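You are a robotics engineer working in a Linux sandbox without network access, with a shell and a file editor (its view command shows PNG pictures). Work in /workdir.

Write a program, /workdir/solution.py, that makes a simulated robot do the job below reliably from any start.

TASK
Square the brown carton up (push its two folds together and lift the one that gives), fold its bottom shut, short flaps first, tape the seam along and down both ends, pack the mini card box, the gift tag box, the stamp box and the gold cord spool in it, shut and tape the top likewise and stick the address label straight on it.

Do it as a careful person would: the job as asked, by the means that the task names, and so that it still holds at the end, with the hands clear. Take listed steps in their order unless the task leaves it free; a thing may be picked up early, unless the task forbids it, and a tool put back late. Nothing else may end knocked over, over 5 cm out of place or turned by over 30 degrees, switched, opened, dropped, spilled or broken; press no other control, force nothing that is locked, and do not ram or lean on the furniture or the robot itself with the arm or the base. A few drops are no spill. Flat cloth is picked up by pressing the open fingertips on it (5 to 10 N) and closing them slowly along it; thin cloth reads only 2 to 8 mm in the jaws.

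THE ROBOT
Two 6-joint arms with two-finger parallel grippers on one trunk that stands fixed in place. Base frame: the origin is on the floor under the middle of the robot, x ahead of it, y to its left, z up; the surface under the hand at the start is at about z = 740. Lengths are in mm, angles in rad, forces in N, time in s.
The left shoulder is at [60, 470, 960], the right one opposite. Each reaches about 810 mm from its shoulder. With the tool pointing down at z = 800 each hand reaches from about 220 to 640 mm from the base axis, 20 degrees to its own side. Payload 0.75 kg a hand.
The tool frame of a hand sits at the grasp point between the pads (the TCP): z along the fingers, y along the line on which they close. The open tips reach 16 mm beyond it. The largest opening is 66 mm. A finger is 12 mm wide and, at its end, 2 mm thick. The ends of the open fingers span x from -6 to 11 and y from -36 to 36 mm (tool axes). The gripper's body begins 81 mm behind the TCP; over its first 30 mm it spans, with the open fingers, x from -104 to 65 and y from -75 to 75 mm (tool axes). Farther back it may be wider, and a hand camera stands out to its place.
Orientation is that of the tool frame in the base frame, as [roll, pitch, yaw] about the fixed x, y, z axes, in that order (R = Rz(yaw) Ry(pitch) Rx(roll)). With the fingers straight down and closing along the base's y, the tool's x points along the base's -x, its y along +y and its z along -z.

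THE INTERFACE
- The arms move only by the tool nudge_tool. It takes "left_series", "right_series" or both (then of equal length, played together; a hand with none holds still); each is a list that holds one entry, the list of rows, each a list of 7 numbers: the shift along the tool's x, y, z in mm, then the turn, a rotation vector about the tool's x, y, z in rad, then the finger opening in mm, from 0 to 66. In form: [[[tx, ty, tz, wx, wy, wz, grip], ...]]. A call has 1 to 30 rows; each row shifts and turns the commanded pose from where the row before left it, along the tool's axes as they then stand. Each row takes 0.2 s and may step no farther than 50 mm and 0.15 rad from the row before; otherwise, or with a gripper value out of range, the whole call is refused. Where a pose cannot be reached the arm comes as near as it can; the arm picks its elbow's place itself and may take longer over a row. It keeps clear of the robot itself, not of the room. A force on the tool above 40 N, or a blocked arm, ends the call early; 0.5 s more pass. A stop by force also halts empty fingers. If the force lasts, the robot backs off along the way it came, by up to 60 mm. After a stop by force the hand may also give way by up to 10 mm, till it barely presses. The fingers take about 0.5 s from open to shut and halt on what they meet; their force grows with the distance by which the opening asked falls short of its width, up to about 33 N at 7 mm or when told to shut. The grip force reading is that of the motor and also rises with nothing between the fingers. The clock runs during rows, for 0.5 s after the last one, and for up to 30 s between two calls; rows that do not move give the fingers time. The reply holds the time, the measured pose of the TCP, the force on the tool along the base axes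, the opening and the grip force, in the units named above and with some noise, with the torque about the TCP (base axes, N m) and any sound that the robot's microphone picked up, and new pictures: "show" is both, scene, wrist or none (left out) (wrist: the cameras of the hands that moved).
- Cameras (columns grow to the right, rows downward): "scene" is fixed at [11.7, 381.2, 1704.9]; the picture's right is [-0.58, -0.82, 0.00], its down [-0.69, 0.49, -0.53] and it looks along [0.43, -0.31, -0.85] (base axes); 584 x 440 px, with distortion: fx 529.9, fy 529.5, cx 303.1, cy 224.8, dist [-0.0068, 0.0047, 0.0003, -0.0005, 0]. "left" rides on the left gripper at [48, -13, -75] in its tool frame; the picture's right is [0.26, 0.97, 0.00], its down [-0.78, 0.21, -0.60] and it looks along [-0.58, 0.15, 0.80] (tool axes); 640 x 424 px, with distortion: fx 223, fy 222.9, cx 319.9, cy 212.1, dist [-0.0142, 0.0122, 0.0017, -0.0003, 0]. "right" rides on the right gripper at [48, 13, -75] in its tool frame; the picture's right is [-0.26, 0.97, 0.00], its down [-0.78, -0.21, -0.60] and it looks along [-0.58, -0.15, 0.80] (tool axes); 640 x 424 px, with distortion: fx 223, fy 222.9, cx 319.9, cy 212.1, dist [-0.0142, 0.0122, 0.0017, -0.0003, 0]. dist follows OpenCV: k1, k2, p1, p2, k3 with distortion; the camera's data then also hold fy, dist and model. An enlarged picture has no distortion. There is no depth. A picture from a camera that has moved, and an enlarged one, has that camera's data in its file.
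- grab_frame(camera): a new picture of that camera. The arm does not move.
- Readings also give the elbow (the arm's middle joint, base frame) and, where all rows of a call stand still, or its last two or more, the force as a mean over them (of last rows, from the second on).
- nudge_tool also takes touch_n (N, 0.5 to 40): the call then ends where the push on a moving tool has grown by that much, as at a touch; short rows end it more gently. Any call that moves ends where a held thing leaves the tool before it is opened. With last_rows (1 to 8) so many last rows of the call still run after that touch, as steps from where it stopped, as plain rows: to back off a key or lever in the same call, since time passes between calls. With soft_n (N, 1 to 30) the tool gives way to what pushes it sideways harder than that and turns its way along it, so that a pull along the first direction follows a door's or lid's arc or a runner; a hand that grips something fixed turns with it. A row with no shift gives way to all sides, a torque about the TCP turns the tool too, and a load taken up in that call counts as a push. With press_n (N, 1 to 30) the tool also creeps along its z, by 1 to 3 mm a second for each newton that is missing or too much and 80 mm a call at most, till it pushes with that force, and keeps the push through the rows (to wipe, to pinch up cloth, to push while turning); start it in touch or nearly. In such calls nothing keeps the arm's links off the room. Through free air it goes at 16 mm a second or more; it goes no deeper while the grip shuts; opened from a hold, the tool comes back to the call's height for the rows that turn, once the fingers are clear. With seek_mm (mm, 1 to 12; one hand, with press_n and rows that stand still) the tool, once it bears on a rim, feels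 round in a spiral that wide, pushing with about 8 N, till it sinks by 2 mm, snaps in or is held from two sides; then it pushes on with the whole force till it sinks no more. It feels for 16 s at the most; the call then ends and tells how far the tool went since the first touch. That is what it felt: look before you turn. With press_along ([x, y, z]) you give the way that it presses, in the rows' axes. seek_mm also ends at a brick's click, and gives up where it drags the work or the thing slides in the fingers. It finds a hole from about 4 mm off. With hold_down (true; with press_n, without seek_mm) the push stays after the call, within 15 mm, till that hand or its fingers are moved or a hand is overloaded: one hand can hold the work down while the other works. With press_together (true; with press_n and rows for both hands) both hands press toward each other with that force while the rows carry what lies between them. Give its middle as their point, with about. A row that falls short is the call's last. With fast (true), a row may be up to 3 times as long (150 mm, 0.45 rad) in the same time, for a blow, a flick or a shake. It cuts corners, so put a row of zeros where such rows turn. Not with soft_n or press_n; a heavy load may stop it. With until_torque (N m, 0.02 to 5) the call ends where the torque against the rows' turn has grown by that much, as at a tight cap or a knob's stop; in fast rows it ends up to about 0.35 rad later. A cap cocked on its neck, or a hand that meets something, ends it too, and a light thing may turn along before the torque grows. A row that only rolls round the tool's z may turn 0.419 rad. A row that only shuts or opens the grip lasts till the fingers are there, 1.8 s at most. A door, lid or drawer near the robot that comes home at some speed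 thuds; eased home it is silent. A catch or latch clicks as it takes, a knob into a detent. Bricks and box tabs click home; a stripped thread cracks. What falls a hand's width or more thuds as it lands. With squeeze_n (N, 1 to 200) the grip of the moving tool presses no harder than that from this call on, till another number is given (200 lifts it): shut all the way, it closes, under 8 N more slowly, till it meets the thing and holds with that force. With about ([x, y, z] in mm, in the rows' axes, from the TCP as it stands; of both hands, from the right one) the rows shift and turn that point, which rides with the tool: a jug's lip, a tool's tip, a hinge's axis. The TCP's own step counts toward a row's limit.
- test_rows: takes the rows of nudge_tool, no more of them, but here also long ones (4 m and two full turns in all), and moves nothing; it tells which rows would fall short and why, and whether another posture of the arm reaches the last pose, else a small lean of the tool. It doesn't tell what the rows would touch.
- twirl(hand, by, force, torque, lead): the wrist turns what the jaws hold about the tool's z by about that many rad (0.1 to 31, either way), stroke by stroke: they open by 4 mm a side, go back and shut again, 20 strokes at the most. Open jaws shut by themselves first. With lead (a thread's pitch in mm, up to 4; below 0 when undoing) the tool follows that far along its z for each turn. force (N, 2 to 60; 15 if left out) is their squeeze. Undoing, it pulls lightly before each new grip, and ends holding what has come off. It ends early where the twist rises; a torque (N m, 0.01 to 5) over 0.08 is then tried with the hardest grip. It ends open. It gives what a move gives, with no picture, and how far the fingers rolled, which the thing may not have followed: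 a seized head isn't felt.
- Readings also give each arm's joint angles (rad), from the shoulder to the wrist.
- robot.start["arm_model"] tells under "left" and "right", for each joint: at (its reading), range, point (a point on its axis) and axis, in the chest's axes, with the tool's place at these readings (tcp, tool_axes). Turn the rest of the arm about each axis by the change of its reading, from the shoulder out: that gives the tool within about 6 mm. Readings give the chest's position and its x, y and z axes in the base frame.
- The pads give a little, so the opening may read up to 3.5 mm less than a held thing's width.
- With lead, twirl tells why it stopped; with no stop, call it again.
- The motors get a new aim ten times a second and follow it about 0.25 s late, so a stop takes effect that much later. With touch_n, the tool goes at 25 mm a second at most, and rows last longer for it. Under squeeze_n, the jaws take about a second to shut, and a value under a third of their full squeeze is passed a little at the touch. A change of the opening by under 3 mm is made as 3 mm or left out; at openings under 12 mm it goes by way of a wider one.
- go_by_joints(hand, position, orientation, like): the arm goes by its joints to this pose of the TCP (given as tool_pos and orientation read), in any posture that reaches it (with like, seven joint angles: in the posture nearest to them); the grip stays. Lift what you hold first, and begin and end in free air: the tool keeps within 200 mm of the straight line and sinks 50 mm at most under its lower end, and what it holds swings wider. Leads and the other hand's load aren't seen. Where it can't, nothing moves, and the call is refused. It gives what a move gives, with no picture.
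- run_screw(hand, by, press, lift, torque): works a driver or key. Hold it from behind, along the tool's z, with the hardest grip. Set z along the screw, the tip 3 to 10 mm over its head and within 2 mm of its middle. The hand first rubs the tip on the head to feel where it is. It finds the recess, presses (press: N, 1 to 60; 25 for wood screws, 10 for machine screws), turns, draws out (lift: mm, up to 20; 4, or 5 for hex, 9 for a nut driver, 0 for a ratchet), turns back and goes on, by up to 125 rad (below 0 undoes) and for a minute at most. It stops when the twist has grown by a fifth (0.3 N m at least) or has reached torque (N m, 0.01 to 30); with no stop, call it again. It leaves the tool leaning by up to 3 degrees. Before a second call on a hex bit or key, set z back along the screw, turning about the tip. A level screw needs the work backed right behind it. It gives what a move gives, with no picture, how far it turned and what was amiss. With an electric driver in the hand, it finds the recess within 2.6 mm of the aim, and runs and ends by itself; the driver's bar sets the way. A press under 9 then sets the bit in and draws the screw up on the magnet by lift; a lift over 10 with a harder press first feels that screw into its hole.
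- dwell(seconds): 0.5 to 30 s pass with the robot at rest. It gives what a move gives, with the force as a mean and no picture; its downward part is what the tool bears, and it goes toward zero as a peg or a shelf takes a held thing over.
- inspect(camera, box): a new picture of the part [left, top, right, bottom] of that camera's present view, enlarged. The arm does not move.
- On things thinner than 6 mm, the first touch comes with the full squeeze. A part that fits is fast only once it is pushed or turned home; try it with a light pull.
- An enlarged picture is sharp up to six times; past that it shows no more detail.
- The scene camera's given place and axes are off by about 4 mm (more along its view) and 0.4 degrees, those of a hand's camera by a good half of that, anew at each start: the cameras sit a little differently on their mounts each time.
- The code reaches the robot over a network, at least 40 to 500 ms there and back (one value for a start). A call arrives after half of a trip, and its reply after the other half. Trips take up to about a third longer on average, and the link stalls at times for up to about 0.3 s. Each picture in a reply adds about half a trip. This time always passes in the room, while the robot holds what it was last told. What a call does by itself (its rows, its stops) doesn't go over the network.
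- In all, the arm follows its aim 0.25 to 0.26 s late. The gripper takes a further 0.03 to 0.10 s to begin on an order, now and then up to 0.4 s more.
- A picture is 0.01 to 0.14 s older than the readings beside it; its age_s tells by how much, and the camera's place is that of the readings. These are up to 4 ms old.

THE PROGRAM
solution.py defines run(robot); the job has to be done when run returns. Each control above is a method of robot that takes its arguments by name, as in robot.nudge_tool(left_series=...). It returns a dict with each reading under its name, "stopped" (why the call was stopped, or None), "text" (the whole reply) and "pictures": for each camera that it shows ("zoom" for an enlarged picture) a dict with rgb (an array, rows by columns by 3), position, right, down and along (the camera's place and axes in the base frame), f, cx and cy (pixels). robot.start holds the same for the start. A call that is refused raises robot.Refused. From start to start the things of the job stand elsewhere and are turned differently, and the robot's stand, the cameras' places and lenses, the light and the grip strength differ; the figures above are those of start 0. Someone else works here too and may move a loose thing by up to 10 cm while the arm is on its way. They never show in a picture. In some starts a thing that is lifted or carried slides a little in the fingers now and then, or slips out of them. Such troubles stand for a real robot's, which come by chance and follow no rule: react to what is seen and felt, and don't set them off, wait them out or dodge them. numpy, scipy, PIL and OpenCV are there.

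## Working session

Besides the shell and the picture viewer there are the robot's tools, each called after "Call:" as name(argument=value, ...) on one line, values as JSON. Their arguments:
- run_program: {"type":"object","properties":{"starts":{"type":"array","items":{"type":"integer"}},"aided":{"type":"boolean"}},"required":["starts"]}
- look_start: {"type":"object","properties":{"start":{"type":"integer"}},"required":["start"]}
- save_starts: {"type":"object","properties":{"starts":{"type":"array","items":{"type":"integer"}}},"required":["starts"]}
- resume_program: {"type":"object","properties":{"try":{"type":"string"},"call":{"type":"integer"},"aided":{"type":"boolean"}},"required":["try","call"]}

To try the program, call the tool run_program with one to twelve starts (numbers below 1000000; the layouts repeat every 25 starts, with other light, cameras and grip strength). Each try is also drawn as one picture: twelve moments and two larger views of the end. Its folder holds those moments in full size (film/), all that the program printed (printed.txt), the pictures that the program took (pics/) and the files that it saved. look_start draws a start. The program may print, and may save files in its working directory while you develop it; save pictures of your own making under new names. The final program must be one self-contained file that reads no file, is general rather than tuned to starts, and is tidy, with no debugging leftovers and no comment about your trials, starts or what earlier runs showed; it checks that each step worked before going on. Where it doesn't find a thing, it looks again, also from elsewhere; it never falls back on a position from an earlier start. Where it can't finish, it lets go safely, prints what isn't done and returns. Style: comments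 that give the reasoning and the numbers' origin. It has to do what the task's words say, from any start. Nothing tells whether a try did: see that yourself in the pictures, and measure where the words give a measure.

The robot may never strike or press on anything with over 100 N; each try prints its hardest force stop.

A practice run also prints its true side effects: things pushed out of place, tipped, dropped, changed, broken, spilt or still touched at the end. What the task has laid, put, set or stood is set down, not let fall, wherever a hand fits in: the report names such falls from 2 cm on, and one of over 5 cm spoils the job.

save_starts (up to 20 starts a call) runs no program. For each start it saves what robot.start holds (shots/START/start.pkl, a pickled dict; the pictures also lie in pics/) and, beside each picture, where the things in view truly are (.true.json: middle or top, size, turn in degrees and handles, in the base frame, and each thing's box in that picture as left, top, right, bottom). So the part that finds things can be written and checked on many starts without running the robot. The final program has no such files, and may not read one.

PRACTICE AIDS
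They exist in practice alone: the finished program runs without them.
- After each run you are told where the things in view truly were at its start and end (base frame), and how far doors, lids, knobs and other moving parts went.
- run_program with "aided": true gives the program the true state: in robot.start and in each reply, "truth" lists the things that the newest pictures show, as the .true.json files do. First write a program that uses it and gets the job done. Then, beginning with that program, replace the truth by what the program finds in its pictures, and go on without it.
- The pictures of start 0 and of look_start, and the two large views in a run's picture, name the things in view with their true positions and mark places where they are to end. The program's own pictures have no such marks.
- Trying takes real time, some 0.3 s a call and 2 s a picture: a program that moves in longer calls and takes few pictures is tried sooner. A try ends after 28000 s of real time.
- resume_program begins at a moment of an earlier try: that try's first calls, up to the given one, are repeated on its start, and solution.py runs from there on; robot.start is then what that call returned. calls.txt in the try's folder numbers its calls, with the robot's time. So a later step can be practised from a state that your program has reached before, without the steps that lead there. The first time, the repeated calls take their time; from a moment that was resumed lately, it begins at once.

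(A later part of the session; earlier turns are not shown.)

```bash
cd /workdir && sed -n 255,282p src/h_job.py; echo ......; sed -n 520,800p src/h_job.py
```

```text
        cost, R = choose(rig.left, stances(C[:3, :3] @ [0, 1, -1], 30, closing=Z, step=5), lambda R: [pinning(C, R, -141, 0)] + [pinning(C, R)] * (len(scenes) - 1), scenes, 0.0)
        if R is None:
            return np.inf, None, None
        # Lifted farther from the held edge than this, the carton would tip over that edge.
        options = [((place + 105) / 25 + (steep / 20) ** 2 + (bearing / 40) ** 2, (place, steep, bearing, side))
                   for place in (-105, -92, -80) for steep in (0, 7, 14, 20) for bearing in range(-30, 51, 10) for side in (1, -1)]
        holder = arm_balls(rig.left, rig.left.solve(pinning(C, R)), 0.0)
        more, choice = choose(rig.right, options, lambda c: lifting(C, c), [scene.beside(holder) for scene in scenes], OPEN)
        return cost + more, R, choice

    def make_room(self):
        """Slide the flat carton to where the left hand can come at its near edge and the right one under its fold."""
        rig, C = self.rig, self.carton.floor()
        outline, hand = at(inv(C), self.carton.outline()), hand_balls(OPEN, -1)
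        fingers = at(lifting(HERE, (-105, 7, 0, 1))[0], hand[:, :3])
        tray, gun = (Obstacles(self.things[name]) for name in ("tray", "tape gun"))
        opened = Obstacles(lying_carton(HERE, SWEEP[-1, 0] * DEG).boxes())
        goods = box_corners([b for name in GOODS for b in self.things[name]])

        def rate(F):
            # Opened beyond square, the left wall leans out over the goods; beside the gun a finger has to fit in.
            room = np.array([[thing.distance(at(blend(C, F, s), outline)).min() for thing in (tray, gun)] for s in (0, 0.3, 0.6, 1)])
            spare = np.r_[room[-1], opened.distance(at(inv(F), goods)).min(), (gun.distance(at(F, fingers)) - hand[:, 3]).min()]
            x, y, bearing = F[0, 3], F[1, 3], heading(F[:3, 0]) / DEG
            off = np.r_[(x - 485) / 35, (bearing + 86) / 25, max(0, y + x / 2 - bearing - 490) / 25, np.maximum([20, 25, 15, 20] - spare, 0) / 9]
            return off @ off + np.maximum(np.minimum(room[0], 12) - room, 0).sum() + (F is not C) * (0.7 + gap(F, C) @ np.array([0.003, 0.5]))

        places = [C] + [pose([x, C[1, 3] + y, TABLE], rz(a * DEG)) for x in range(440, 516, 15) for y in range(-64, 65, 8) for a in range(-102, -73, 4)]
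......
            cartons = [carton.but(folds=dict(zip(walls, step))) for step in np.transpose([angles for _, _, angles, _ in moves.values()]) * DEG]
            tasks = {h: method(wall, asides, cartons) for h, (method, wall, _, asides) in moves.items()}
            plans.append((*self.plan(tasks, cartons, walls), moves, cartons))
        _, paths, moves, cartons = min(plans, key=lambda plan: plan[0])
        if paths is None:
            raise Trouble("the hands have no room to fold the flaps")
        forces, pinching = {}, [h for h in moves if moves[h][0] == self.pinch]
        for h, (_, wall, angles, _) in moves.items():
            sizes = [0 if a == angles[0] else HOLD_DOWN if h in bearing and a == angles[-1] else
                     flap_torque(wall, a - carton.folds[0, wall] / DEG) / PUSH_REACH for a in angles]
            forces[h] = np.array([-size * c.flap(wall)[:3, 0] for size, c in zip(sizes, cartons)])
            rig.arms[h].grip = 36 if h in pinching else 0
        self.approach(**{h: p[0] for h, p in paths.items()})
        for h in pinching:
            forces[h] = -forces[HANDS[h == "left"]] * [1, 1, 0]
            rig.settle(h, tries=1)
            rig.fingers(squeeze=30, rows=6, **{h: 0})
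        self.move(speed=45, rest=20, **{h: [rig.arms[h].pressing(*pair) for pair in zip(p, forces[h])][1:] for h, p in paths.items()})
        self.carton = cartons[-1]
        return paths

    def let_go(self, paths, walls):
        """Let bent flaps spring back, which they do by about four tenths."""
        self.move(speed=70, **{h: [p[-3], shifted(p[-3] @ pose(-25 * Z), 45 * Z)] for h, p in paths.items()})
        self.carton = self.carton.but(folds={wall: SPRING_BACK * self.carton.folds[0, wall] for wall in walls})
        self.see_carton()

    def face_robot(self, slack):
        """Stand the carton across in front of the robot; to be packed, nearer to the goods."""
        self.swing((395, 50) if self.carton.taped[1] else (400, 0), -90, slack)

    def flare(self):
        """Bend the long flaps outward, out of the hand's way: the near one between the pads, the far one from inside."""
        self.face_robot(1)
        near = 3 if self.carton.T[0, 1] > 0 else 1
        rest = self.carton.folds[0] / DEG
        pulled, pushed = np.linspace(rest[near], -48, 5), np.r_[rest[4 - near] + 10, np.linspace(rest[4 - near], -48, 5)[1:]]
        paths = self.bend(*({a: (self.pinch, near, pulled, [0, 20, -20]), b: (self.push, 4 - near, pushed, [0, 20, -20])} for a, b in (HANDS, HANDS[::-1])))
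        self.move(speed=70, **{h: p[-3] for h, p in paths.items()})
        self.rig.fingers(**dict.fromkeys(HANDS, 20))
        self.let_go(paths, (1, 3))

    def plan_short(self, hand, held, first, second):
        """Cost, the holder's pose, the other hand's poses at these angles, and the lever of its second push."""
        carton, holder, wall = self.carton, HANDS[hand == "left"], self.facing(0)[hand]
        W, corner = carton.wall(wall)[:3, :3], 1 if held == (wall + 1) % 4 else -1
        cost, hold = self.plan({holder: self.pinch(held, [corner * a for a in (70, 55, 40)], [carton])}, [carton], [held])
        if hold is None:
            return np.inf, None, None, None
        # The open tube gives way by 10 degrees, till the flap comes down between the long walls and squares it.
        giving = carton.skew - corner * 10 * DEG * (carton.folds[1, 1] < 1)
        skews = np.r_[np.interp(first, [0, 15, 60, 100], [carton.skew, giving, giving, np.pi / 2]), [np.pi / 2] * len(second)]
        cartons = [carton.sheared(skew, held).but(folds={wall: a * DEG}) for skew, a in zip(skews, first + second)]
        scenes = [self.scene(c, more=[box(c.flap(i), [-10, -LONG / 2, 30], [10, LONG / 2, FLAP + 8]) for i in (1, 3)],
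                             other=(holder, hold[holder][0])) for c in cartons]

        def pushing(choice):
            lean, twist, aside, reach = choice
            poses = []
            for c, (y, z) in zip(cartons, [(64, 68)] * len(first) + [(aside, reach)] * len(second)):
                along = W @ [-np.tan(np.interp(c.folds[0, wall] / DEG, [0, 149], [32, 0]) * DEG), corner * np.tan(lean * DEG), -1]
                poses.append(tip_pose(at(c.flap(wall), [BOARD / 2 + 2, corner * y, z]), axes(along, y=rz(twist * DEG) @ W[:, 0])))
            return poses

        options = [(abs(lean - 15) / 30 + (50 - aside) / 30 + (58 - reach) / 12, (lean, twist + half, aside, reach)) for lean in range(5, 31, 5)
                   for twist in range(-45, 46, 15) for half in (0, 180) for aside in (50, 42, 34) for reach in (58, 52, 46)]
        more, choice = choose(self.rig.arms[hand], options, pushing, scenes, 0.0)
        more -= 5 * W[:, 0] @ carton.wall(held)[:3, 0]      # at a narrow corner the flap would jam on the held one
        NOTE("short", hand, held, cost, more, choice)
        return (cost + more, hold[holder][0], pushing(choice), choice[-1]) if choice else (np.inf, None, None, None)

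    def fold_short(self, hand, deep):
        """Crease a short flap. The carton slides or shears more easily than a flap bends, so the other hand holds a long
        flap, and the first push is slow and near their common corner. A deep second one, nearer to the fold, where the
        hand has room, takes the flap on down into the carton, so that it stays level when let go."""
        self.face_robot(2.2)
        rig, carton = self.rig, self.carton
        holder, wall = HANDS[hand == "left"], self.facing(0)[hand]
        rest = carton.folds[0, wall] / DEG
        first, second = [-14, 15, 35, 60, 80, 100], [42, 65, 90, 110, 125, 138, 151] if deep else [42]
        _, hold, poses, reach = min((self.plan_short(hand, held, first, second) for held in (1, 3)), key=lambda plan: plan[0])
        if poses is None:
            raise Trouble("the hands have no room to fold a short flap")
        rig.arms[holder].grip, rig.arms[hand].grip = 36, 0
        self.approach(**{holder: hold, hand: poses[0]})
        rig.settle(*HANDS, tries=1)
        rig.fingers(squeeze=20, rows=6, **{holder: 0})
        torques = np.r_[np.interp(first - rest, [0, 15, 135], [0, 250, 500]) / 68, np.interp(second, [max(55, rest), 110, 149], [0, 430, 530]) / reach]
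        forces = [-force * carton.flap(wall, a * DEG)[:3, 0] for a, force in zip(first + second, torques)]
        pushes = [rig.arms[hand].pressing(T, force) for T, force in zip(poses, forces)]
        holds = [rig.arms[holder].pressing(hold, -force * [1, 1, 0]) for force in forces]
        self.move(speed=10, **{hand: pushes[1:4], holder: holds[1:4]})
        self.move(speed=30, rest=5, **{hand: pushes[4:6], holder: holds[4:6]})
        self.move(speed=80, **{hand: [poses[4], poses[3], poses[2], poses[6]], holder: hold})
        if deep:
            self.move(speed=45, rest=25, **{hand: pushes[7:], holder: holds[7:]})
            self.move(speed=80, **{hand: [poses[-3], poses[-5], poses[-6]], holder: hold})
        self.carton = carton.but(folds={wall: SPRING_BACK * max(first + second) * DEG})
        self.move(speed=80, rest=1, **{hand: rig.arms[hand].aim @ pose(-80 * Z)})
        rig.fingers(**{holder: 36})
        self.move(speed=80, **{holder: hold @ pose(-55 * Z)})
        self.see_carton()

    def crease_long(self):
        """Fold both long flaps down and let them go. First the seam is turned so that the right hand can tape it."""
        self.swing((420, -10), -35)
        rig, walls, S, packed = self.rig, self.facing(1), self.seam_frame(), self.carton.taped[1]

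        def folding(hand, wait=0):
            first = self.carton.folds[0, walls[hand]] / DEG - 8
            return self.push, walls[hand], [first] * (1 + wait) + [a for a in (-12, 8, 25, 45, 65, 80, 91) if a > first + 10], [0, -20, 20]

        closing = folding("right", wait=2 * packed)
        count = len(closing[2])
        if packed:
            # The flap over the pile could not be creased, so the left hand holds it till the first long flap lies on it.
            wall = 0 if self.carton.wall(0)[:3, 0] @ S[:3, 0] < 0 else 2
            first = self.carton.folds[0, wall] / DEG - 8
            sense = np.sign(self.carton.wall(wall)[:3, 1] @ S[:3, 1])
            holding = self.push, wall, [first, (first + ON_GOODS) / 2] + [ON_GOODS] * (count - 2), [30 * sense, 38 * sense]
        else:
            holding = self.pinch, walls["left"], [self.carton.folds[0, walls["left"]] / DEG] * count, [0, -20, 20]
        paths = self.bend({"left": holding, "right": closing}, bearing=HANDS)
        if packed:
            self.carton = self.carton.but(folds={wall: np.pi / 2})
        else:
            rig.fingers(left=24)
        self.move(left=[rig.left.now @ pose(-15 * Z), rig.left.now @ pose(-110 * Z)], speed=80)
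        self.let_go(paths | self.bend({"left": folding("left")}), (1, 3))

    def hold_shut(self):
        """Press both creased long flaps down with the left hand, a fingertip on each, clear of where the tape begins."""
        rig, left, S = self.rig, self.rig.left, self.seam_frame()
        R = min((axes(S[:3, :3] @ [np.sin(40 * DEG), 0, -np.cos(40 * DEG)], y=s * S[:3, 1]) for s in (1, -1)),
                key=lambda R: abs(left.solve(pose(S[:3, 3], R))[5]))
        rest = self.carton.folds[0, [1, 3]].min() / DEG
        reach = 60.0    # from the folds; the jaws close as these spots near each other, so that the pads need not slide
        for angle in np.unique(np.minimum([rest - 12, rest + 8, (rest + 98) / 2, 90], 90)):
            T = tip_pose(at(S, [-40, 0, reach * np.cos(angle * DEG)]), R)
            left.grip = min(OPEN, SHORT + BOARD - 2 * reach * np.sin(angle * DEG))
            if angle < rest:
                self.travel(rest=1, left=shifted(T, 40 * Z))
                self.confirm()
                self.move(left=T, speed=80, rest=1)
                rig.settle("left")
            else:
                self.move(left=left.pressing(T, -2 * flap_torque(1, angle - min(rest, 53)) / reach * Z - 5 * (angle == 90) * Z), speed=40, rest=1)
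        self.carton = self.carton.but(folds=dict.fromkeys(range(4), np.pi / 2))
        carton, _, share = fit_carton(self.sights(CAMERAS, self.carton.outline()), self.carton, self.screens("carton"))
        if share < FOUND or carton.folds[0, [1, 3]].min() < 82 * DEG:
            raise Trouble("the long flaps do not shut")
        self.carton = self.last_seen = carton

    # -- Taking up and putting back -----------------------------------------

    def grasp(self, arm, name, grip, poses, squeeze):
        """Grip a thing at the first of these tool poses, which lead on up from its place."""
        rig = self.rig
        for T, speed in ((poses[0] @ pose(-30 * Z), 150), (poses[0], 60)):
            self.move(speed=speed, rest=1, **{arm.name: T})
            rig.settle(arm.name)
        self.held, self.grip = Held(arm, name, [T @ inv(grip) for T in poses], arm.grip), grip
        del self.things[name]
        rig.fingers(squeeze=squeeze, rows=6, **{arm.name: 0})
        self.feel()

    def feel(self):
        if self.held.arm.width < EMPTY:
            raise Trouble("the %s is not in the hand" % self.held.name)

    def carry(self, balls):
        self.held.arm.carried = np.c_[at(inv(self.grip), balls[:, :3]), balls[:, 3:]]

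    def forget_held(self):
        """Till the next look, the thing is taken to lie in its old place."""
        arm, name, *_ = self.held
        self.held = arm.load = arm.carried = None
        if name in self.places:
            self.things[name] = placed(self.places[name], THINGS[name].bulk)

    def put_back(self):
        """Set the held thing down in its place, by the way that it came."""
        arm, _, way, opening = self.held
        poses = [F @ self.grip for F in way]
        self.travel(**{arm.name: poses[-1]})
        self.move(speed=80, spin=0.4, **{arm.name: poses[-2]})
        arm.load = arm.load and (GUN_ON_NOSE, arm.load[1])
        self.move(speed=80, spin=0.4, rest=1, **{arm.name: poses[-3::-1]})
        self.forget_held()
        self.rig.fingers(**{arm.name: opening})
        self.move(speed=100, **{arm.name: poses[0] @ pose(-90 * Z)})

    # -- Tape ---------------------------------------------------------------

    def plan_gun(self):
        """The grip, and tool poses from the lying gun to the gun upright in the air; it is tipped up over its nose."""
        G = self.places["tape gun"]
        nose = at(G, [5, -8, -GUN_HEIGHT])

        def raising(choice, shares=(0.33, 0.65)):
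            tilt, lean, elevation, veer = choice
            upright = rotvec(gun_pose(Z, elevation, rz(veer * DEG) @ -G[:3, 0])[:3, :3] @ G[:3, :3].T)
            poses = [turn_about(nose, upright * s) @ G @ gun_grip(tilt) for s in (*shares, 1)]
            return [G @ turn_about([0, 31, -10], lean * DEG * X) @ gun_grip(tilt)] + poses[:-1] + [shifted(poses[-1], [-20, 0, 110])]

        options = [(abs(tilt) / 15 + lean / 5 + abs(elevation - 45) / 40 + abs(veer + 15) / 50, (tilt, lean, elevation, veer))
                   for tilt in (0, -5, -10) for lean in range(2, 15) for elevation in (45, 60) for veer in (0, -15, -30)]
        choice = self.pick("right", options, raising, self.scene(without=["tape gun"]), "take up the tape gun", 22.0)
        return gun_grip(choice[0]), raising(choice, np.linspace(0.02 * choice[1], 0.65, 10))

    def bend_wrist(self, flipped):
        """High above the table, let the right wrist go over to its other posture."""
        arm = self.rig.right
        if arm.flipped != flipped:
            T = pose([400, -380, 1080], axes([0.2, 0.5, -0.8], y=Y if flipped else -Y))
            self.travel(right=T)
            q = arm.chain.inverse(T @ pose(R=rz(np.pi)), flip=flipped)
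            self.ran(any(self.rig.jump("right", q) and np.abs(arm.q - q).max() < 0.15 for _ in range(3)))

    def take_gun(self):
        arm = self.rig.right
        arm.grip = 44
        self.bend_wrist(True)
        self.travel(rest=2, right=self.plan_gun()[1][0] @ pose(-90 * Z))
        self.places["tape gun"] = self.unmoved("tape gun", self.sights(["right"], self.corners("tape gun")))
        grip, poses = self.plan_gun()
        self.travel(right=poses[0] @ pose(-90 * Z))
        self.grasp(arm, "tape gun", grip, poses, 200)
        middle = at(inv(grip), GUN_MIDDLE)
        arm.load = (GUN_ON_NOSE, middle)
        self.move(right=poses[1:-1], speed=80, spin=0.4, rest=1)
        arm.load = (GUN_MASS, middle)
        self.carry(gun_balls())
        self.move(right=poses[-1], speed=80, spin=0.4, rest=1)
        self.feel()

    def see_held_gun(self, cameras=CAMERAS):
        """Measure how the gun sits in the hand, and where the carton stands in the same pictures."""
        arm, gun = self.rig.right, THINGS["tape gun"]
        self.feel()

        def slipped(x):
            return arm.now @ inv(self.grip) @ moved(pose(GUN_HELD), x) @ pose(-GUN_HELD)

        bulk = placed(arm.now @ inv(self.grip), gun.bulk)
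        sights = self.sights(cameras, box_corners(bulk[:5]))
        x, _, share = fit(sights, lambda x: placed(slipped(x), gun.solids), [8, 3, 4, 1.5, 4, 4], self.carton.boxes())
        NOTE("held gun", share, np.round(x, 1))
        if share < FOUND:
            raise Trouble("the tape gun has slipped in the hand")
        self.grip = inv(slipped(x)) @ arm.now

    def seam_frame(self):
        """Frame on the middle of the shut end, with x along the seam and away from the robot."""
        T = self.carton.T
        return pose(T[:3, 3] + (WALL_HALF[1] + BOARD) * Z, axes(Z, x=T[:3, 0] * np.sign(T[0, 0])))

    def gun_aim(self, S, along, up, elevation, push_along=0.0, push_up=0.0):
        """The aim that has the roller's middle at this place of the seam frame, pushing with this force."""
        G = gun_pose(at(S, [along, 0, up]), elevation, -S[:3, 0])
        force = S[:3, :3] @ [push_along, 0, push_up]
        # Beyond 0.4 N m the handle prises the jaws apart, and the gun turns in them by 25 degrees for each N m.
        held = at(G, GUN_HELD)
        torque = G[:3, 2] @ (np.cross(G[:3, 3] - held, -force) + np.cross(at(G, GUN_MIDDLE) - held, -4.4 * Z)) / 1000
        T = G @ turn_about(GUN_HELD, -np.sign(torque) * max(0.0, abs(torque) - 0.4) * 25 * DEG * Z) @ self.grip
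        return self.rig.right.pressing(T, force, at(inv(T), G[:3, 3]))

    def tape(self):
        """Tape the seam in one strip: up the far wall, along the top toward the robot, and down the near wall.

        The tape takes only where the roller presses within 12 mm of the seam, and is then heard to rip off its roll.
        Every push shifts the gun a little in the jaws, so it is measured anew before each stretch. The roller goes round
        the edges in the air, where it cannot hook behind them.
        """
        rig, left, S = self.rig, self.rig.left, self.seam_frame()
        wall = LONG / 2 + BOARD + ROLLER

        def go(*stops, speed=40):
            self.move(right=[self.gun_aim(S, *stop) for stop in stops], speed=speed, rest=1)

        def measure(*stops, cameras=CAMERAS):
```

```bash
cd /workdir && sed -n 800,1100p src/h_job.py
```

```text
        def measure(*stops, cameras=CAMERAS):
            go(*stops)
            self.see_held_gun(cameras)

        def aim(*stops):
            go(*stops, speed=70)
            rig.settle("right")

        def lay(*stops, speed=40, fresh=False):
            rig.heard = ""
            for stop in stops:
                go(stop, speed=speed)
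            if "rip" not in rig.heard or "snap" in rig.heard and not fresh:
                raise Trouble("the tape did not run off in one piece")

        self.travel(right=self.gun_aim(S, 160, 40, 102))
        measure((150, 25, 104))
        measure((145, -20, 108))
        aim((137, -36, 108))
        lay((wall, -36, 108, -4), (wall, -36, 108, -5.8), (wall, -5, 108, -5.8), fresh=True)
        measure((wall, 2, 105, -2.5), (124, 12, 102, -1.5), (118, 22, 102, -0.5), (106, 26, 100))
        aim((104, 19, 100))
        lay((104, ROLLER, 100, 0, -8), (20, ROLLER, 95, 0, -8))
        # The tape holds the flaps now, so the left hand can make way and hold the carton from the side.
        self.move(left=[left.now @ pose(-15 * Z), shifted(left.now @ pose(-30 * Z), S[:3, :3] @ [-10, 70, 30])], speed=80, rest=1)
        measure((20, 20, 90))
        left.grip = 0
        R = self.pick("left", stances(S[:3, :3] @ [0, -1, -1], 20), lambda R: [tip_pose(at(S, [30, 55, 2]), R)],
                      self.scene(without=["carton"], other=("right", None)), "hold the carton")
        hold = tip_pose(at(S, [30, 55, 2]), R)
        self.move(left=[hold @ pose(-50 * Z), shifted(hold, 10 * Z), left.pressing(hold, -14 * Z)], speed=100, rest=1)
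        aim((26, 19, 90))
        lay((26, ROLLER, 90, 0, -8), (-40, ROLLER, 80, 0, -8), (-110, ROLLER, 50, 0, -7), speed=60)
        measure((-122, ROLLER, 45, 0, -5), (-145, 10, 35), (-145, -10, 30))
        aim((-136, -25, 30))
        lay((-wall, -25, 30, 3), (-wall, -25, 30, 5.5), (-wall, -48, 30, 5.5))
        # Raising the handle brings the blade onto the tape.
        for elevation in (44, 48, 52, 56, 60, 64):
            go((-wall - (elevation - 44) / 5, -48, elevation, 5))
            if "snap" in rig.heard:
                break
        go((-170, -48, 50), (-170, 60, 60), speed=80)
        self.see_held_gun(["right"])
        self.move(left=[hold, hold @ pose(-60 * Z)], speed=60)

    def seal(self):
        self.locate("right", ["tape gun"])
        self.hold_shut()
        self.take_gun()
        self.tape()
        self.put_back()
        self.bend_wrist(False)
        self.carton = self.carton.but(taped=True)
        try:
            gaps = tape_gaps(self.see_carton(right=-70), self.carton, self.screens("carton"))
        finally:
            self.carton = self.last_seen = self.carton.but(taped=False)
        if gaps:
            raise Trouble("the tape does not cover the seam and both ends")
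        self.carton = self.carton.but(taped=True)
        self.carton = self.last_seen = self.carton if self.carton.taped[1] else self.carton.upended()

    # -- Goods --------------------------------------------------------------

    def pack(self, name):
        """Set one of the goods down in its corner of the carton."""
        self.face_robot(2.2)
        self.locate("left", [name])
        rig, arm, carton = self.rig, self.rig.left, self.carton
        size, (along, aside, height) = np.array(GOODS[name][0], float), GOODS[name][1]
        near = np.sign(carton.T[:3, 0] @ (arm.chain.shoulder - carton.T[:3, 3]))
        slot = carton.T @ pose([near * along, aside, BOARD - WALL_HALF[0] + height], rz(np.pi * (near * along < 0)))
        outward = np.sign(near * along * aside)

        def carrying(choice):
            spin, offset, lean, tilt = choice
            grip = tip_pose([offset, 0, size[2] - 15], axes(ry(-lean * DEG) @ -Z, x=X))
            take = self.places[name] @ pose(R=rz(spin * DEG)) @ grip
            # The hand's rail is nearly as wide as the carton, so the hand leans till the rail is in the middle.
            put = slot @ turn_about([0, -outward * size[1] / 2, 0], outward * tilt * DEG * X) @ grip
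            return [take, take @ pose(-60 * Z)] + [shifted(put, up * Z) for up in (190 - height, 120, 80, 40, 0)]

        spins = range(0, 360, 30) if size[0] == size[1] else (0, 180)
        options = [(abs(offset) / 25 + lean / 60 + abs(tilt - 14) / 10, (spin, offset, lean, tilt)) for spin in spins
                   for offset in ((0,) if size[0] == size[1] else (-14, 0, 14)) for lean in (0, 8, 16, 24) for tilt in (10, 14, 18, 22)]
        width = min(OPEN, size[1] + 14)
        scene = self.scene(without=[name, "tray"])
        cost, choice = choose(arm, options, carrying, scene, width, steady=False)
        if choice is None:
            raise Trouble("the left hand has no room to pack the " + name)
        NOTE("pack", name, cost, choice); WHY(arm, carrying(choice), scene, width)
        self.travel(rest=2, left=carrying(choice)[1])
        self.places[name] = self.unmoved(name, self.sights(["left"], self.corners(name), 15))
        take, _, above, *_, put = carrying(choice)
        way = [shifted(take, up * Z) for up in (0, 25, 70)]
        self.grasp(arm, name, inv(self.places[name]) @ take, way, 10)
        self.move(left=way[-1], speed=100)
        self.carry(good_balls(size))
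        self.travel(left=above)
        rig.settle("left")
        self.confirm()
        self.move(left=shifted(put, 25 * Z), speed=110, rest=1)
        rig.settle("left", tries=1)
        self.feel()
        self.move(left=put, speed=50, rest=1)
        self.forget_held()
        rig.fingers(left=width)
        self.move(left=[shifted(put, 30 * Z), above], speed=120, rest=2)
        if find(self.sights(HANDS, carton.outline()), THINGS[name], slot, carton.boxes(), 40) is None:
            print("The %s was let go inside the carton, but is not seen in its corner." % name)
        self.goods.remove(name)
        del self.places[name], self.things[name]

    # -- Label --------------------------------------------------------------

    def take_label(self):
        """Pinch the label by the end that sticks out of the feeder, and peel it off upward."""
        self.locate("right", ["label feeder"])
        rig, right, S, label = self.rig, self.rig.right, self.seam_frame(), self.places["label feeder"]
        way = [label @ pose(d) for d in ([0, 0, 0], [12, 0, 50], [15, 0, 140])]

        def taking(pitch, slant, side):
            return [pinching(F, pitch, slant, side) for F in [label @ pose([-25, -25 * np.tan(slant * DEG / 2), 0])] + way]

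        options = [((pitch / 35) ** 2 + lay / 30 + abs(abs(slant) - 45) / 40, (pitch, lay, slant, side)) for pitch in (15, 22, 30, 38, 46, 54)
                   for lay in (30, 38, 46) for slant in (-60, -45, -30, -15, 15, 30, 45, 60) for side in (1, -1)]
        cost, choice = choose(right, options, lambda c: taking(c[0], *c[2:]) + laying(S, *c[1:]), self.scene(), 8.0, steady=False)
        if choice is None:
            raise Trouble("the right hand has no room to take the label")
        NOTE("label", cost, choice)
        pitch, self.label_plan = choice[0], choice[1:]
        before, take, *lifted = taking(pitch, *choice[2:])
        right.grip = 18
        self.travel(right=before @ pose(-20 * Z))
        self.move(right=before, rest=1)
        rig.settle("right")
        self.unmoved("label feeder", self.sights(("right", "scene"), self.corners("label feeder"), 25))
        self.move(right=take, speed=30, rest=1)
        rig.fingers(right=0, squeeze=15, rows=6)
        self.held, self.grip = Held(right, "label", None, None), pinching(HERE, 0, *choice[2:])
        self.move(right=lifted, speed=50, rest=1)
        self.carry(np.array([[x, y, -x / 4, 12, 8] for x in (60, 105) for y in (-30, 30)]))

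    def dab(self, arm, poses):
        """Wiping would drag the carton along, so the fingertips press spot after spot."""
        self.move(speed=70, **{arm.name: [P for T in poses for P in (
            shifted(T, 7 * Z), arm.pressing(T, -6 * Z), arm.pressing(T, -8 * Z), shifted(T, 7 * Z))]})

    def label_error(self):
        """The shift and turn along the table that make up for how the label is seen to hang in the hand."""
        right = self.rig.right
        F, droop = right.aim @ inv(self.grip) @ pose(PINCH), DROOP * np.cos(self.label_plan[0] * DEG)

        def hanging(x):
            return hanging_label(F @ moved(HERE, x), droop + x[6] * DEG)

        edges, wanted = hanging(np.zeros(7))
        sights = self.sights(("left", "scene"), box_corners(edges), 25)
        x, _, share = fit(sights, lambda x: hanging(x)[0], [6, 6, 2, 2, 2, 5, 6], [], 10.0)
        NOTE("held label", share, np.round(x, 1))
        if share < FOUND:
            self.forget_held()
            raise Trouble("the label is not in the hand")
        end = hanging(x)[1]
        return pose(wanted[:3, 3], rz(heading(wanted[:3, 1]) - heading(end[:3, 1]))) @ pose(-end[:3, 3])

    def lay_label(self):
        """Lay the label on, free end first; the left hand presses that end down while the right one lets go."""
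        rig, left, right, S = self.rig, self.rig.left, self.rig.right, self.seam_frame()
        L, poses = label_place(S, self.label_plan[1]), laying(S, *self.label_plan)
        self.look_from(left=self.vantage("left", at(L, [57, 0, 50]), 120, 50, 330))
        self.travel(right=shifted(poses[0], 20 * Z))
        self.move(right=poses[0], speed=50, rest=2)
        rig.settle("right")
        self.confirm()
        error = self.label_error()
        over, *down = [error @ T for T in poses]
        self.move(right=[over] + down, speed=25, rest=1)
        spots = [(104, 0), (104, 24), (104, -24), (80, 0)]
        self.label_laid = True
        self.forget_held()
        R = self.pick("left", stances(-Z, 40), lambda R: dabbing(L, R, spots), self.scene(without=["carton"], other=("right", None)), "press the label")
        *first, hold = dabbing(L, R, spots)
        left.grip = 0
        self.travel(left=shifted(first[0], 40 * Z))
        self.dab(left, first)
        self.move(left=[shifted(hold, 7 * Z), left.pressing(hold, -7 * Z)], speed=70, rest=1)
        rig.fingers(right=8)
        self.move(right=[shifted(down[-1], L[:3, :3] @ d) for d in ([-25, 0, 2], [-45, 0, 15])], speed=30, rest=1)
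        self.move(right=right.aim @ pose(-40 * Z), left=shifted(hold, 60 * Z))

    def see_label(self):
        """The label's frame on the carton."""
        sights, S = self.see_carton(), self.seam_frame()
        L = find(sights, THINGS["label"], label_place(S, 1), [], 80)
        if L is None:
            raise Trouble("the label is not on the carton")
        NOTE("label at", at(inv(S) @ L, LABEL[0] / 2 * X), wrap(2 * heading((inv(S) @ L)[:3, 0])) / 2 / DEG)
        return pose([*L[:2, 3], S[2, 3]], rz(heading(L[:3, 0])))

    def press_label(self):
        """Press the label on in four rows of spots, two at a time."""
        L, spots = self.see_label(), [(x, 0) for x in np.linspace(107, 7, 8)]
        options = [(cost, R) for cost, R in stances(-Z, 40, closing=L[:3, 1]) if abs(R[2, 1]) < 0.02]
        (_, R), arm = min(((choose(arm, options, lambda R: dabbing(L, R, spots[::7]), self.scene(without=["carton"]), 56.0), arm)
                           for arm in self.rig.arms.values()), key=lambda plan: plan[0][0])
        if R is None:
            raise Trouble("the hands have no room to press the label on")
        arm.grip = 18
        self.travel(**{arm.name: shifted(dabbing(L, R, spots)[0], 30 * Z)})
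        self.dab(arm, dabbing(L, R, spots))
        self.rig.fingers(**{arm.name: 56})
        self.dab(arm, dabbing(L, R, spots[::-1]))
        self.move(**{arm.name: shifted(arm.aim, 40 * Z)})
        askew = wrap(2 * (heading(self.see_label()[:3, 0]) - heading(self.carton.T[:3, 0]))) / 2
        print("The carton is packed, taped and labelled; the label is %.0f degrees off the seam." % abs(askew / DEG))
        self.done = True

    # -- The whole job ------------------------------------------------------

    def back_off(self):
        """Take the load off the hands, let go of the carton and draw back from it."""
        rig, scene = self.rig, self.scene()
        if self.held and self.held.way and self.held.arm.width < EMPTY:
            self.forget_held()
        for arm in rig.arms.values():
            if not (self.held and self.held.arm is arm):
                arm.grip = min(OPEN, arm.width + 14)
        rig.move(speed=60, rest=3, **{h: arm.now for h, arm in rig.arms.items()})
        for h, arm in reversed(rig.arms.items()):
            T, away, up = arm.aim, -70 * arm.aim[:3, 2], 40 * Z
            if arm.load:
                away, up = 25 * unit(((T @ inv(self.grip))[:3, 3] - self.carton.T[:3, 3]) * [1, 1, 0]), 90 * Z
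            elif scene.distance(T[:3, 3]) > 90:
                continue
            share = next((s for s in (1, 0.7, 0.4) if strain(arm, arm.solve(shifted(T, s * (away + up)))) < 50), 0.2)
            rig.move(speed=80, **{h: [shifted(T, share * away), shifted(T, share * (away + up))]})

    def recover(self):
        """After trouble: get clear, see how the carton stands now, and put back what a hand still holds."""
        self.back_off()
        if self.last_seen:
            self.seek_carton()
            if self.held and self.held.way:
                self.put_back()
            self.bend_wrist(False)
            self.see_carton()

    def next_step(self):
        """What the carton, as last seen, needs next: a method and its arguments."""
        if self.last_seen is None:
            return self.survey,
        carton = self.carton
        folds, upright, (shut, bottom_shut) = carton.folds[0] / DEG, carton.T[2, 2], carton.taped
        if shut:
            return self.press_label if self.label_laid else self.lay_label if self.held else self.take_label,
        if upright < -0.7 and bottom_shut:
            return self.roll,
        if upright < 0.7:
            return self.stand_up if bottom_shut or carton.skew > 78 * DEG else self.square_up,
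        if folds[[1, 3]].min() > 35:
            return self.seal,
        # Long flaps wedge fast on short ones that stand 5 degrees above level; the one over the goods is held down instead.
        short = [(h, wanted > 45) for h, wanted in (("right", 86), ("left", 45 if bottom_shut else 86)) if folds[self.facing(0)[h]] < wanted]
        if not short or folds[[1, 3]].max() > 35:
            return self.crease_long,
        if folds[[1, 3]].max() > -12:
            return self.flare,
        if bottom_shut and self.goods:
            return self.pack, self.goods[0]
        return self.fold_short, *short[0]

    def undone(self):
        taped = self.last_seen.taped if self.last_seen else (False, False)
        parts = [("square the carton up", self.last_seen and abs(self.last_seen.skew / DEG - 90) < 12), ("fold and tape the bottom", taped[1]),
                 *(("pack the " + name, name not in self.goods) for name in GOODS), ("shut and tape the top", taped[0]), ("stick the label on", self.done)]
        return [what for what, done in parts if not done]

    def work(self):
        """Every step ends with a look, and the next is chosen by what was seen, so a step that failed is taken again."""
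        tries, troubles = Counter(), 0
        while not self.done and troubles < TRIES:
            try:
                if troubles:
                    self.recover()
                troubles = 0
                step = self.next_step()
                stage = step, self.last_seen and self.last_seen.taped
                tries[stage] += 1
                if tries[stage] > TRIES:
                    break
                step[0](*step[1:])
            except Trouble as trouble:
                print("Trouble: %s." % trouble)
                troubles += 1
        if not self.done:
            print("Not done: %s." % ", ".join(self.undone()))
```

```bash
cd /workdir && cat src/c_rig.py
```

```text
# ---------------------------------------------------------------------------
# Pictures and motion.
# ---------------------------------------------------------------------------
TABLE = 740.0
ROW_S = 0.2
OPEN = 66.0
# The soft joints yield to torque (rad per N m) and trail their command by their friction (rad).
JOINT_GIVE = np.array([0.13, 0.13, 0.12, 0.9, 0.7, 2.0]) * DEG
JOINT_YIELD = np.array([0.75, 0.28, 0.25, 0.9, 0.7, 2.5]) * DEG
JOINT_DRAG = np.array([0.27, 0.6, 0.48, 0.12, 0.13, 0.28]) * DEG


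def camera_pose(picture):
    u, _, vt = np.linalg.svd(np.column_stack([picture["right"], picture["down"], picture["along"]]))
    return pose(picture["position"], u @ vt)


class View:
    """A picture without distortion, the pose of its camera (x right, y down, z along) and its arm's joint readings."""

    def __init__(self, picture, T, name, read_q=None):
        self.T, self.name, self.read_q = T, name, read_q
        self.f, self.centre = float(picture["f"]), np.array([picture["cx"], picture["cy"]]) - 0.5   # counted from pixel middles
        self.rgb = np.ascontiguousarray(picture["rgb"])
        if picture.get("dist") is not None:
            K = np.array([[self.f, 0, self.centre[0]], [0, picture["fy"], self.centre[1]], [0, 0, 1]])
            even = K.copy()
            even[1, 1] = self.f
            maps = cv2.initUndistortRectifyMap(K, np.array(picture["dist"], float), None, even, self.rgb.shape[1::-1], cv2.CV_32FC1)
            self.rgb = cv2.remap(self.rgb, *maps, cv2.INTER_CUBIC, borderMode=cv2.BORDER_REPLICATE)
        self.size = np.array(self.rgb.shape[1::-1])

    @property
    def eye(self):
        return self.T[:3, 3]

    def project(self, P):
        Q = (np.asarray(P, float) - self.eye) @ self.T[:3, :3]
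        return self.f * Q[..., :2] / np.maximum(Q[..., 2:], 1.0) + self.centre

    def rays(self, uv):
        xy = (np.asarray(uv, float) - self.centre) / self.f
        d = np.concatenate([xy, np.ones_like(xy[..., :1])], -1) @ self.T[:3, :3].T
        return d / np.linalg.norm(d, axis=-1, keepdims=True)

    def hit(self, uv, height):
        """Where the rays of these pixels cross a level plane."""
        d = self.rays(uv)
        return self.eye + d * ((height - self.eye[2]) / np.minimum(d[..., 2:], -1e-3))

    def holds(self, uv, margin=2):
        return ((uv >= margin) & (uv <= self.size - 1 - margin)).all(-1)


def sample(image, uv):
    """Values of an image at pixel places of any array shape."""
    flat = np.clip(uv, -9, 9999).astype(np.float32).reshape(-1, 2)
    n = len(flat)
    grid = np.concatenate([flat, np.zeros((512 - n % 512, 2), np.float32)]).reshape(-1, 512, 2)
    values = cv2.remap(image, grid, None, cv2.INTER_LINEAR)
    return values.reshape(-1, *image.shape[2:])[:n].reshape(uv.shape[:-1] + image.shape[2:])


class Arm:
    """What is known of one arm. `aim` is where the tool should truly be, `command` what the robot holds."""

    def __init__(self, name, start):
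        self.name = name
        self.stated = Chain(start["arm_model"][name], np.array(start["chest position"]))
        self.chain = copy.copy(self.stated)     # with the shoulder where it truly is
        self.offset = np.zeros(6)       # true minus read joint angles, from the calibration
        self.mount = np.eye(4)          # the camera's true pose in its stated pose
        self.load = None                # mass (kg) and middle (tool frame) of what the hand holds
        self.carried = None             # balls that cover it
        self.grip = OPEN
        self.read(start)
        self.resume()

    def read(self, reply):
        key = self.name + "_"
        self.read_pose = pose(reply[key + "tool_pos"], Rotation.from_euler("xyz", reply[key + "orientation"]).as_matrix())
        self.read_q = self.chain.angles(reply[key + "joint angles"])
        self.force = np.array(reply[key + "ft_force"])
        self.width = reply[key + "gripper_width"]

    def resume(self):
        """Go on from where the arm stands, as the robot does after a stop."""
        self.aim_q = self.q
        self.command = self.read_pose
        self.drag = np.zeros(6)
        self.bias = np.zeros(6)

    @property
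    def q(self):
        return self.read_q + self.offset

    @property
    def now(self):
        return self.chain.forward(self.q)

    @property
    def aim(self):
        return self.chain.forward(self.aim_q)

    @property
    def flipped(self):
        """Whether the wrist is bent backward."""
        return self.aim_q[4] < 0

    def solve(self, T):
        """Angles for a tool pose, with the wrist bent the way that it is now."""
        return self.chain.inverse(T, flip=self.flipped)

    def order(self, q):
        """The pose to command so that the joints truly come to q, in spite of sag and friction."""
        self.drag = np.clip(self.drag + 4 * (q - self.aim_q), -JOINT_DRAG, JOINT_DRAG)
        self.bias = self.bias * np.exp(-np.abs(q - self.aim_q).max())
        self.aim_q = q
        own = self.chain.weight(q)
        sag = JOINT_GIVE * own + JOINT_YIELD * (self.chain.weight(q, self.load) - own)
        return self.stated.forward(q - self.offset - sag + self.drag + self.bias)

    def pressing(self, T, force, point=(0, 0, 16)):
        """The aim that leaves the tool at T while this point of it pushes with the force (N, base frame)."""
        q = self.solve(T)
        torque = self.chain.jacobian(q).T @ np.r_[force, np.cross(T[:3, :3] @ point, force)] / 1000
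        return self.chain.forward(q + JOINT_YIELD * torque)

    def row(self, q):
        step = inv(self.command) @ self.order(q)
        shift, turn = step[:3, 3], rotvec(step[:3, :3])
        cut = min(1.0, 49.0 / (np.linalg.norm(shift) + 1e-9), 0.147 / (np.linalg.norm(turn) + 1e-9))
        shift, turn = np.round(shift * cut, 1), np.round(turn * cut, 3)
        self.command = self.command @ pose(shift, rot(turn))
        return shift.tolist() + turn.tolist() + [float(self.grip)]


class Rig:
    """The robot, moved and seen in true coordinates."""

    def __init__(self, robot):
        self.robot = robot
        self.arms = {h: Arm(h, robot.start) for h in HANDS}
        self.left, self.right = self.arms["left"], self.arms["right"]
        self.lenses = {c: {k: v for k, v in p.items() if k != "rgb"} | {"size": p["rgb"].shape[1::-1]}
                       for c, p in robot.start["pictures"].items()}
        self.scene_pose = camera_pose(self.lenses["scene"])
        self.heard = ""
        for h, arm in self.arms.items():
            arm.camera = inv(arm.read_pose) @ camera_pose(self.lenses[h])

    def call(self, control, **arguments):
        try:
            reply = getattr(self.robot, control)(**arguments)
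        except self.robot.Refused as refusal:
            raise Trouble("the robot refused: %s" % refusal)
        for h, arm in self.arms.items():
            if h + "_tool_pos" in reply:
                arm.read(reply)
        self.heard += " ".join(line for line in reply["text"].split("\n") if "heard:" in line)
        return reply

    def camera(self, name):
        if name == "scene":
            return self.scene_pose
        arm = self.arms[name]
        return arm.now @ arm.camera @ arm.mount

    def look(self, name, points=None, margin=1.15):
        """A picture; with points, enlarged (6 times at most) so that it just shows them."""
        T, lens = self.camera(name), self.lenses[name]
        origin = T, name, self.arms[name].read_q if name in HANDS else None
        if points is not None:
            Q = at(inv(T), points).reshape(-1, 3)
            uv = lens["f"] * Q[:, :2] / np.maximum(Q[:, 2:], 1.0) + [lens["cx"], lens["cy"]]
            size = np.array(lens["size"], float)
            low, high = np.clip(uv.min(0), 0, size), np.clip(uv.max(0), 0, size)
            half = size / 2 * np.clip(((high - low) / size).max() * margin, 1 / 6, 1)
            if half[0] < 0.45 * size[0]:
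                middle = np.clip((low + high) / 2, half, size - half)
                box = np.round(np.r_[middle - half, middle + half]).astype(int).tolist()
                return View(self.call("inspect", camera=name, box=box)["pictures"]["zoom"], *origin)
        return View(self.call("grab_frame", camera=name)["pictures"][name], *origin)

    def play(self, joints, **options):
        """Run the arms through these true joint angles, one row each. Tells whether all rows ran."""
        count = len(next(iter(joints.values())))
        for first in range(0, count, 30):
            series = {h + "_series": [[self.arms[h].row(q) for q in qs[first:first + 30]]] for h, qs in joints.items()}
            reply = self.call("nudge_tool", **series, **options)
            if reply["stopped"] or "out of reach" in reply["text"]:
                print("stopped:", reply["stopped"] or "out of reach")
                self.anchor()
                return False
        return True

    def move(self, speed=150.0, spin=0.6, rest=0, squeeze=None, **paths):
        """Straight moves through the given poses; both hands pass their poses at the same moments."""
        paths = {h: [self.arms[h].aim] + (list(p) if isinstance(p, list) else [p]) for h, p in paths.items()}
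        legs = max(len(p) for p in paths.values())
        paths = {h: p + p[-1:] * (legs - len(p)) for h, p in paths.items()}
        steps = np.array([[gap(a, b) for a, b in zip(p, p[1:])] for p in paths.values()]).max(0)
        clock = np.r_[0, np.cumsum(np.maximum((steps / [speed, spin]).max(1), 1e-3))]
        # Every corner of a long leg gets a row of its own; short legs are run through.
        marks = [0.0]
        for a, b in zip(clock, clock[1:]):
            if b - marks[-1] > 0.6 * ROW_S or b == clock[-1]:
                marks += np.linspace(marks[-1], b, int(np.ceil((b - marks[-1]) / ROW_S - 0.05)) + 1 or 2)[1:].tolist() or [b]
        joints = {}
        for h, path in paths.items():
            chain, q, joints[h] = self.arms[h].chain, self.arms[h].aim_q, []
            for t in marks[1:] + marks[-1:] * rest:
                k = min(np.searchsorted(clock, t - 1e-9) - 1, legs - 2)
                q = chain.inverse(blend(path[k], path[k + 1], (t - clock[k]) / (clock[k + 1] - clock[k])), q)
                joints[h].append(q)
        return self.play(joints, **({} if squeeze is None else {"squeeze_n": squeeze}))

    def rows_of(self, rest=0, pace=0.45, **ways):
        """Postures, one a row, that take the arms through these true joint angles and end together."""
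        joints = {}
        for h, way in ways.items():
            arm, joints[h] = self.arms[h], []
            for a, b in zip([arm.aim_q] + way, way):
                poses = [arm.chain.forward(k) for k in np.linspace(a, b, 9)]
                far, turn = np.array([gap(*pair) for pair in zip(poses, poses[1:])]).max(0) * 8
                count = max(np.abs(b - a).max() / (2 * pace * ROW_S), far / (100 * pace), turn / (0.3 * pace))
                joints[h] += list(np.linspace(a, b, int(count) + 3)[1:])
        count = max(len(qs) for qs in joints.values()) + 1 + rest
        return {h: qs + qs[-1:] * (count - len(qs)) for h, qs in joints.items()}

    def jump(self, hand, q):
        """Let the robot plan the way to these true joint angles; this may change the wrist posture."""
        arm = self.arms[hand]
        arm.bias = np.zeros(6)
        T = arm.order(q)
        try:
            reply = self.call("go_by_joints", hand=hand, position=T[:3, 3].tolist(), like=arm.chain.reading(q - arm.offset),
                              orientation=Rotation.from_matrix(T[:3, :3]).as_euler("xyz").tolist())
        except Trouble as refusal:
            reply = {"stopped": str(refusal)}
        if reply["stopped"]:
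            print("stopped:", reply["stopped"])
            arm.resume()
            return False
        arm.command = T
        arm.aim_q = arm.chain.inverse(arm.aim, arm.q)
        return True

    def anchor(self, rise=0.0):
        """Rows count from the commanded pose, which the readings do not tell and a stop changes. A move to a given pose fixes it."""
        for arm in self.arms.values():
            arm.resume()
        for h, arm in self.arms.items():
            self.jump(h, arm.q - [0, rise, 0, 0, 0, 0])

    def settle(self, *hands, tolerance=1.2, tries=3):
        """In free air, trim the commands till the tools stand at their aims."""
        for _ in range(tries):
            late = [self.arms[h] for h in hands if gap(self.arms[h].now, self.arms[h].aim) @ np.array([1, 100]) > tolerance + 0.5]
            if not late:
                return
            for arm in late:
                error = arm.aim_q - arm.q
                error[np.abs(error) < 0.0012] = 0
                arm.bias = arm.bias + 0.8 * error
                arm.drag = np.where(error == 0, arm.drag, np.sign(error) * JOINT_DRAG)
            self.play({arm.name: [arm.aim_q] * 3 for arm in late})

    def fingers(self, squeeze=None, rows=4, **widths):
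        for h, width in widths.items():
            self.arms[h].grip = width
        self.play({h: [self.arms[h].aim_q] * rows for h in widths}, **({} if squeeze is None else {"squeeze_n": squeeze}))
```

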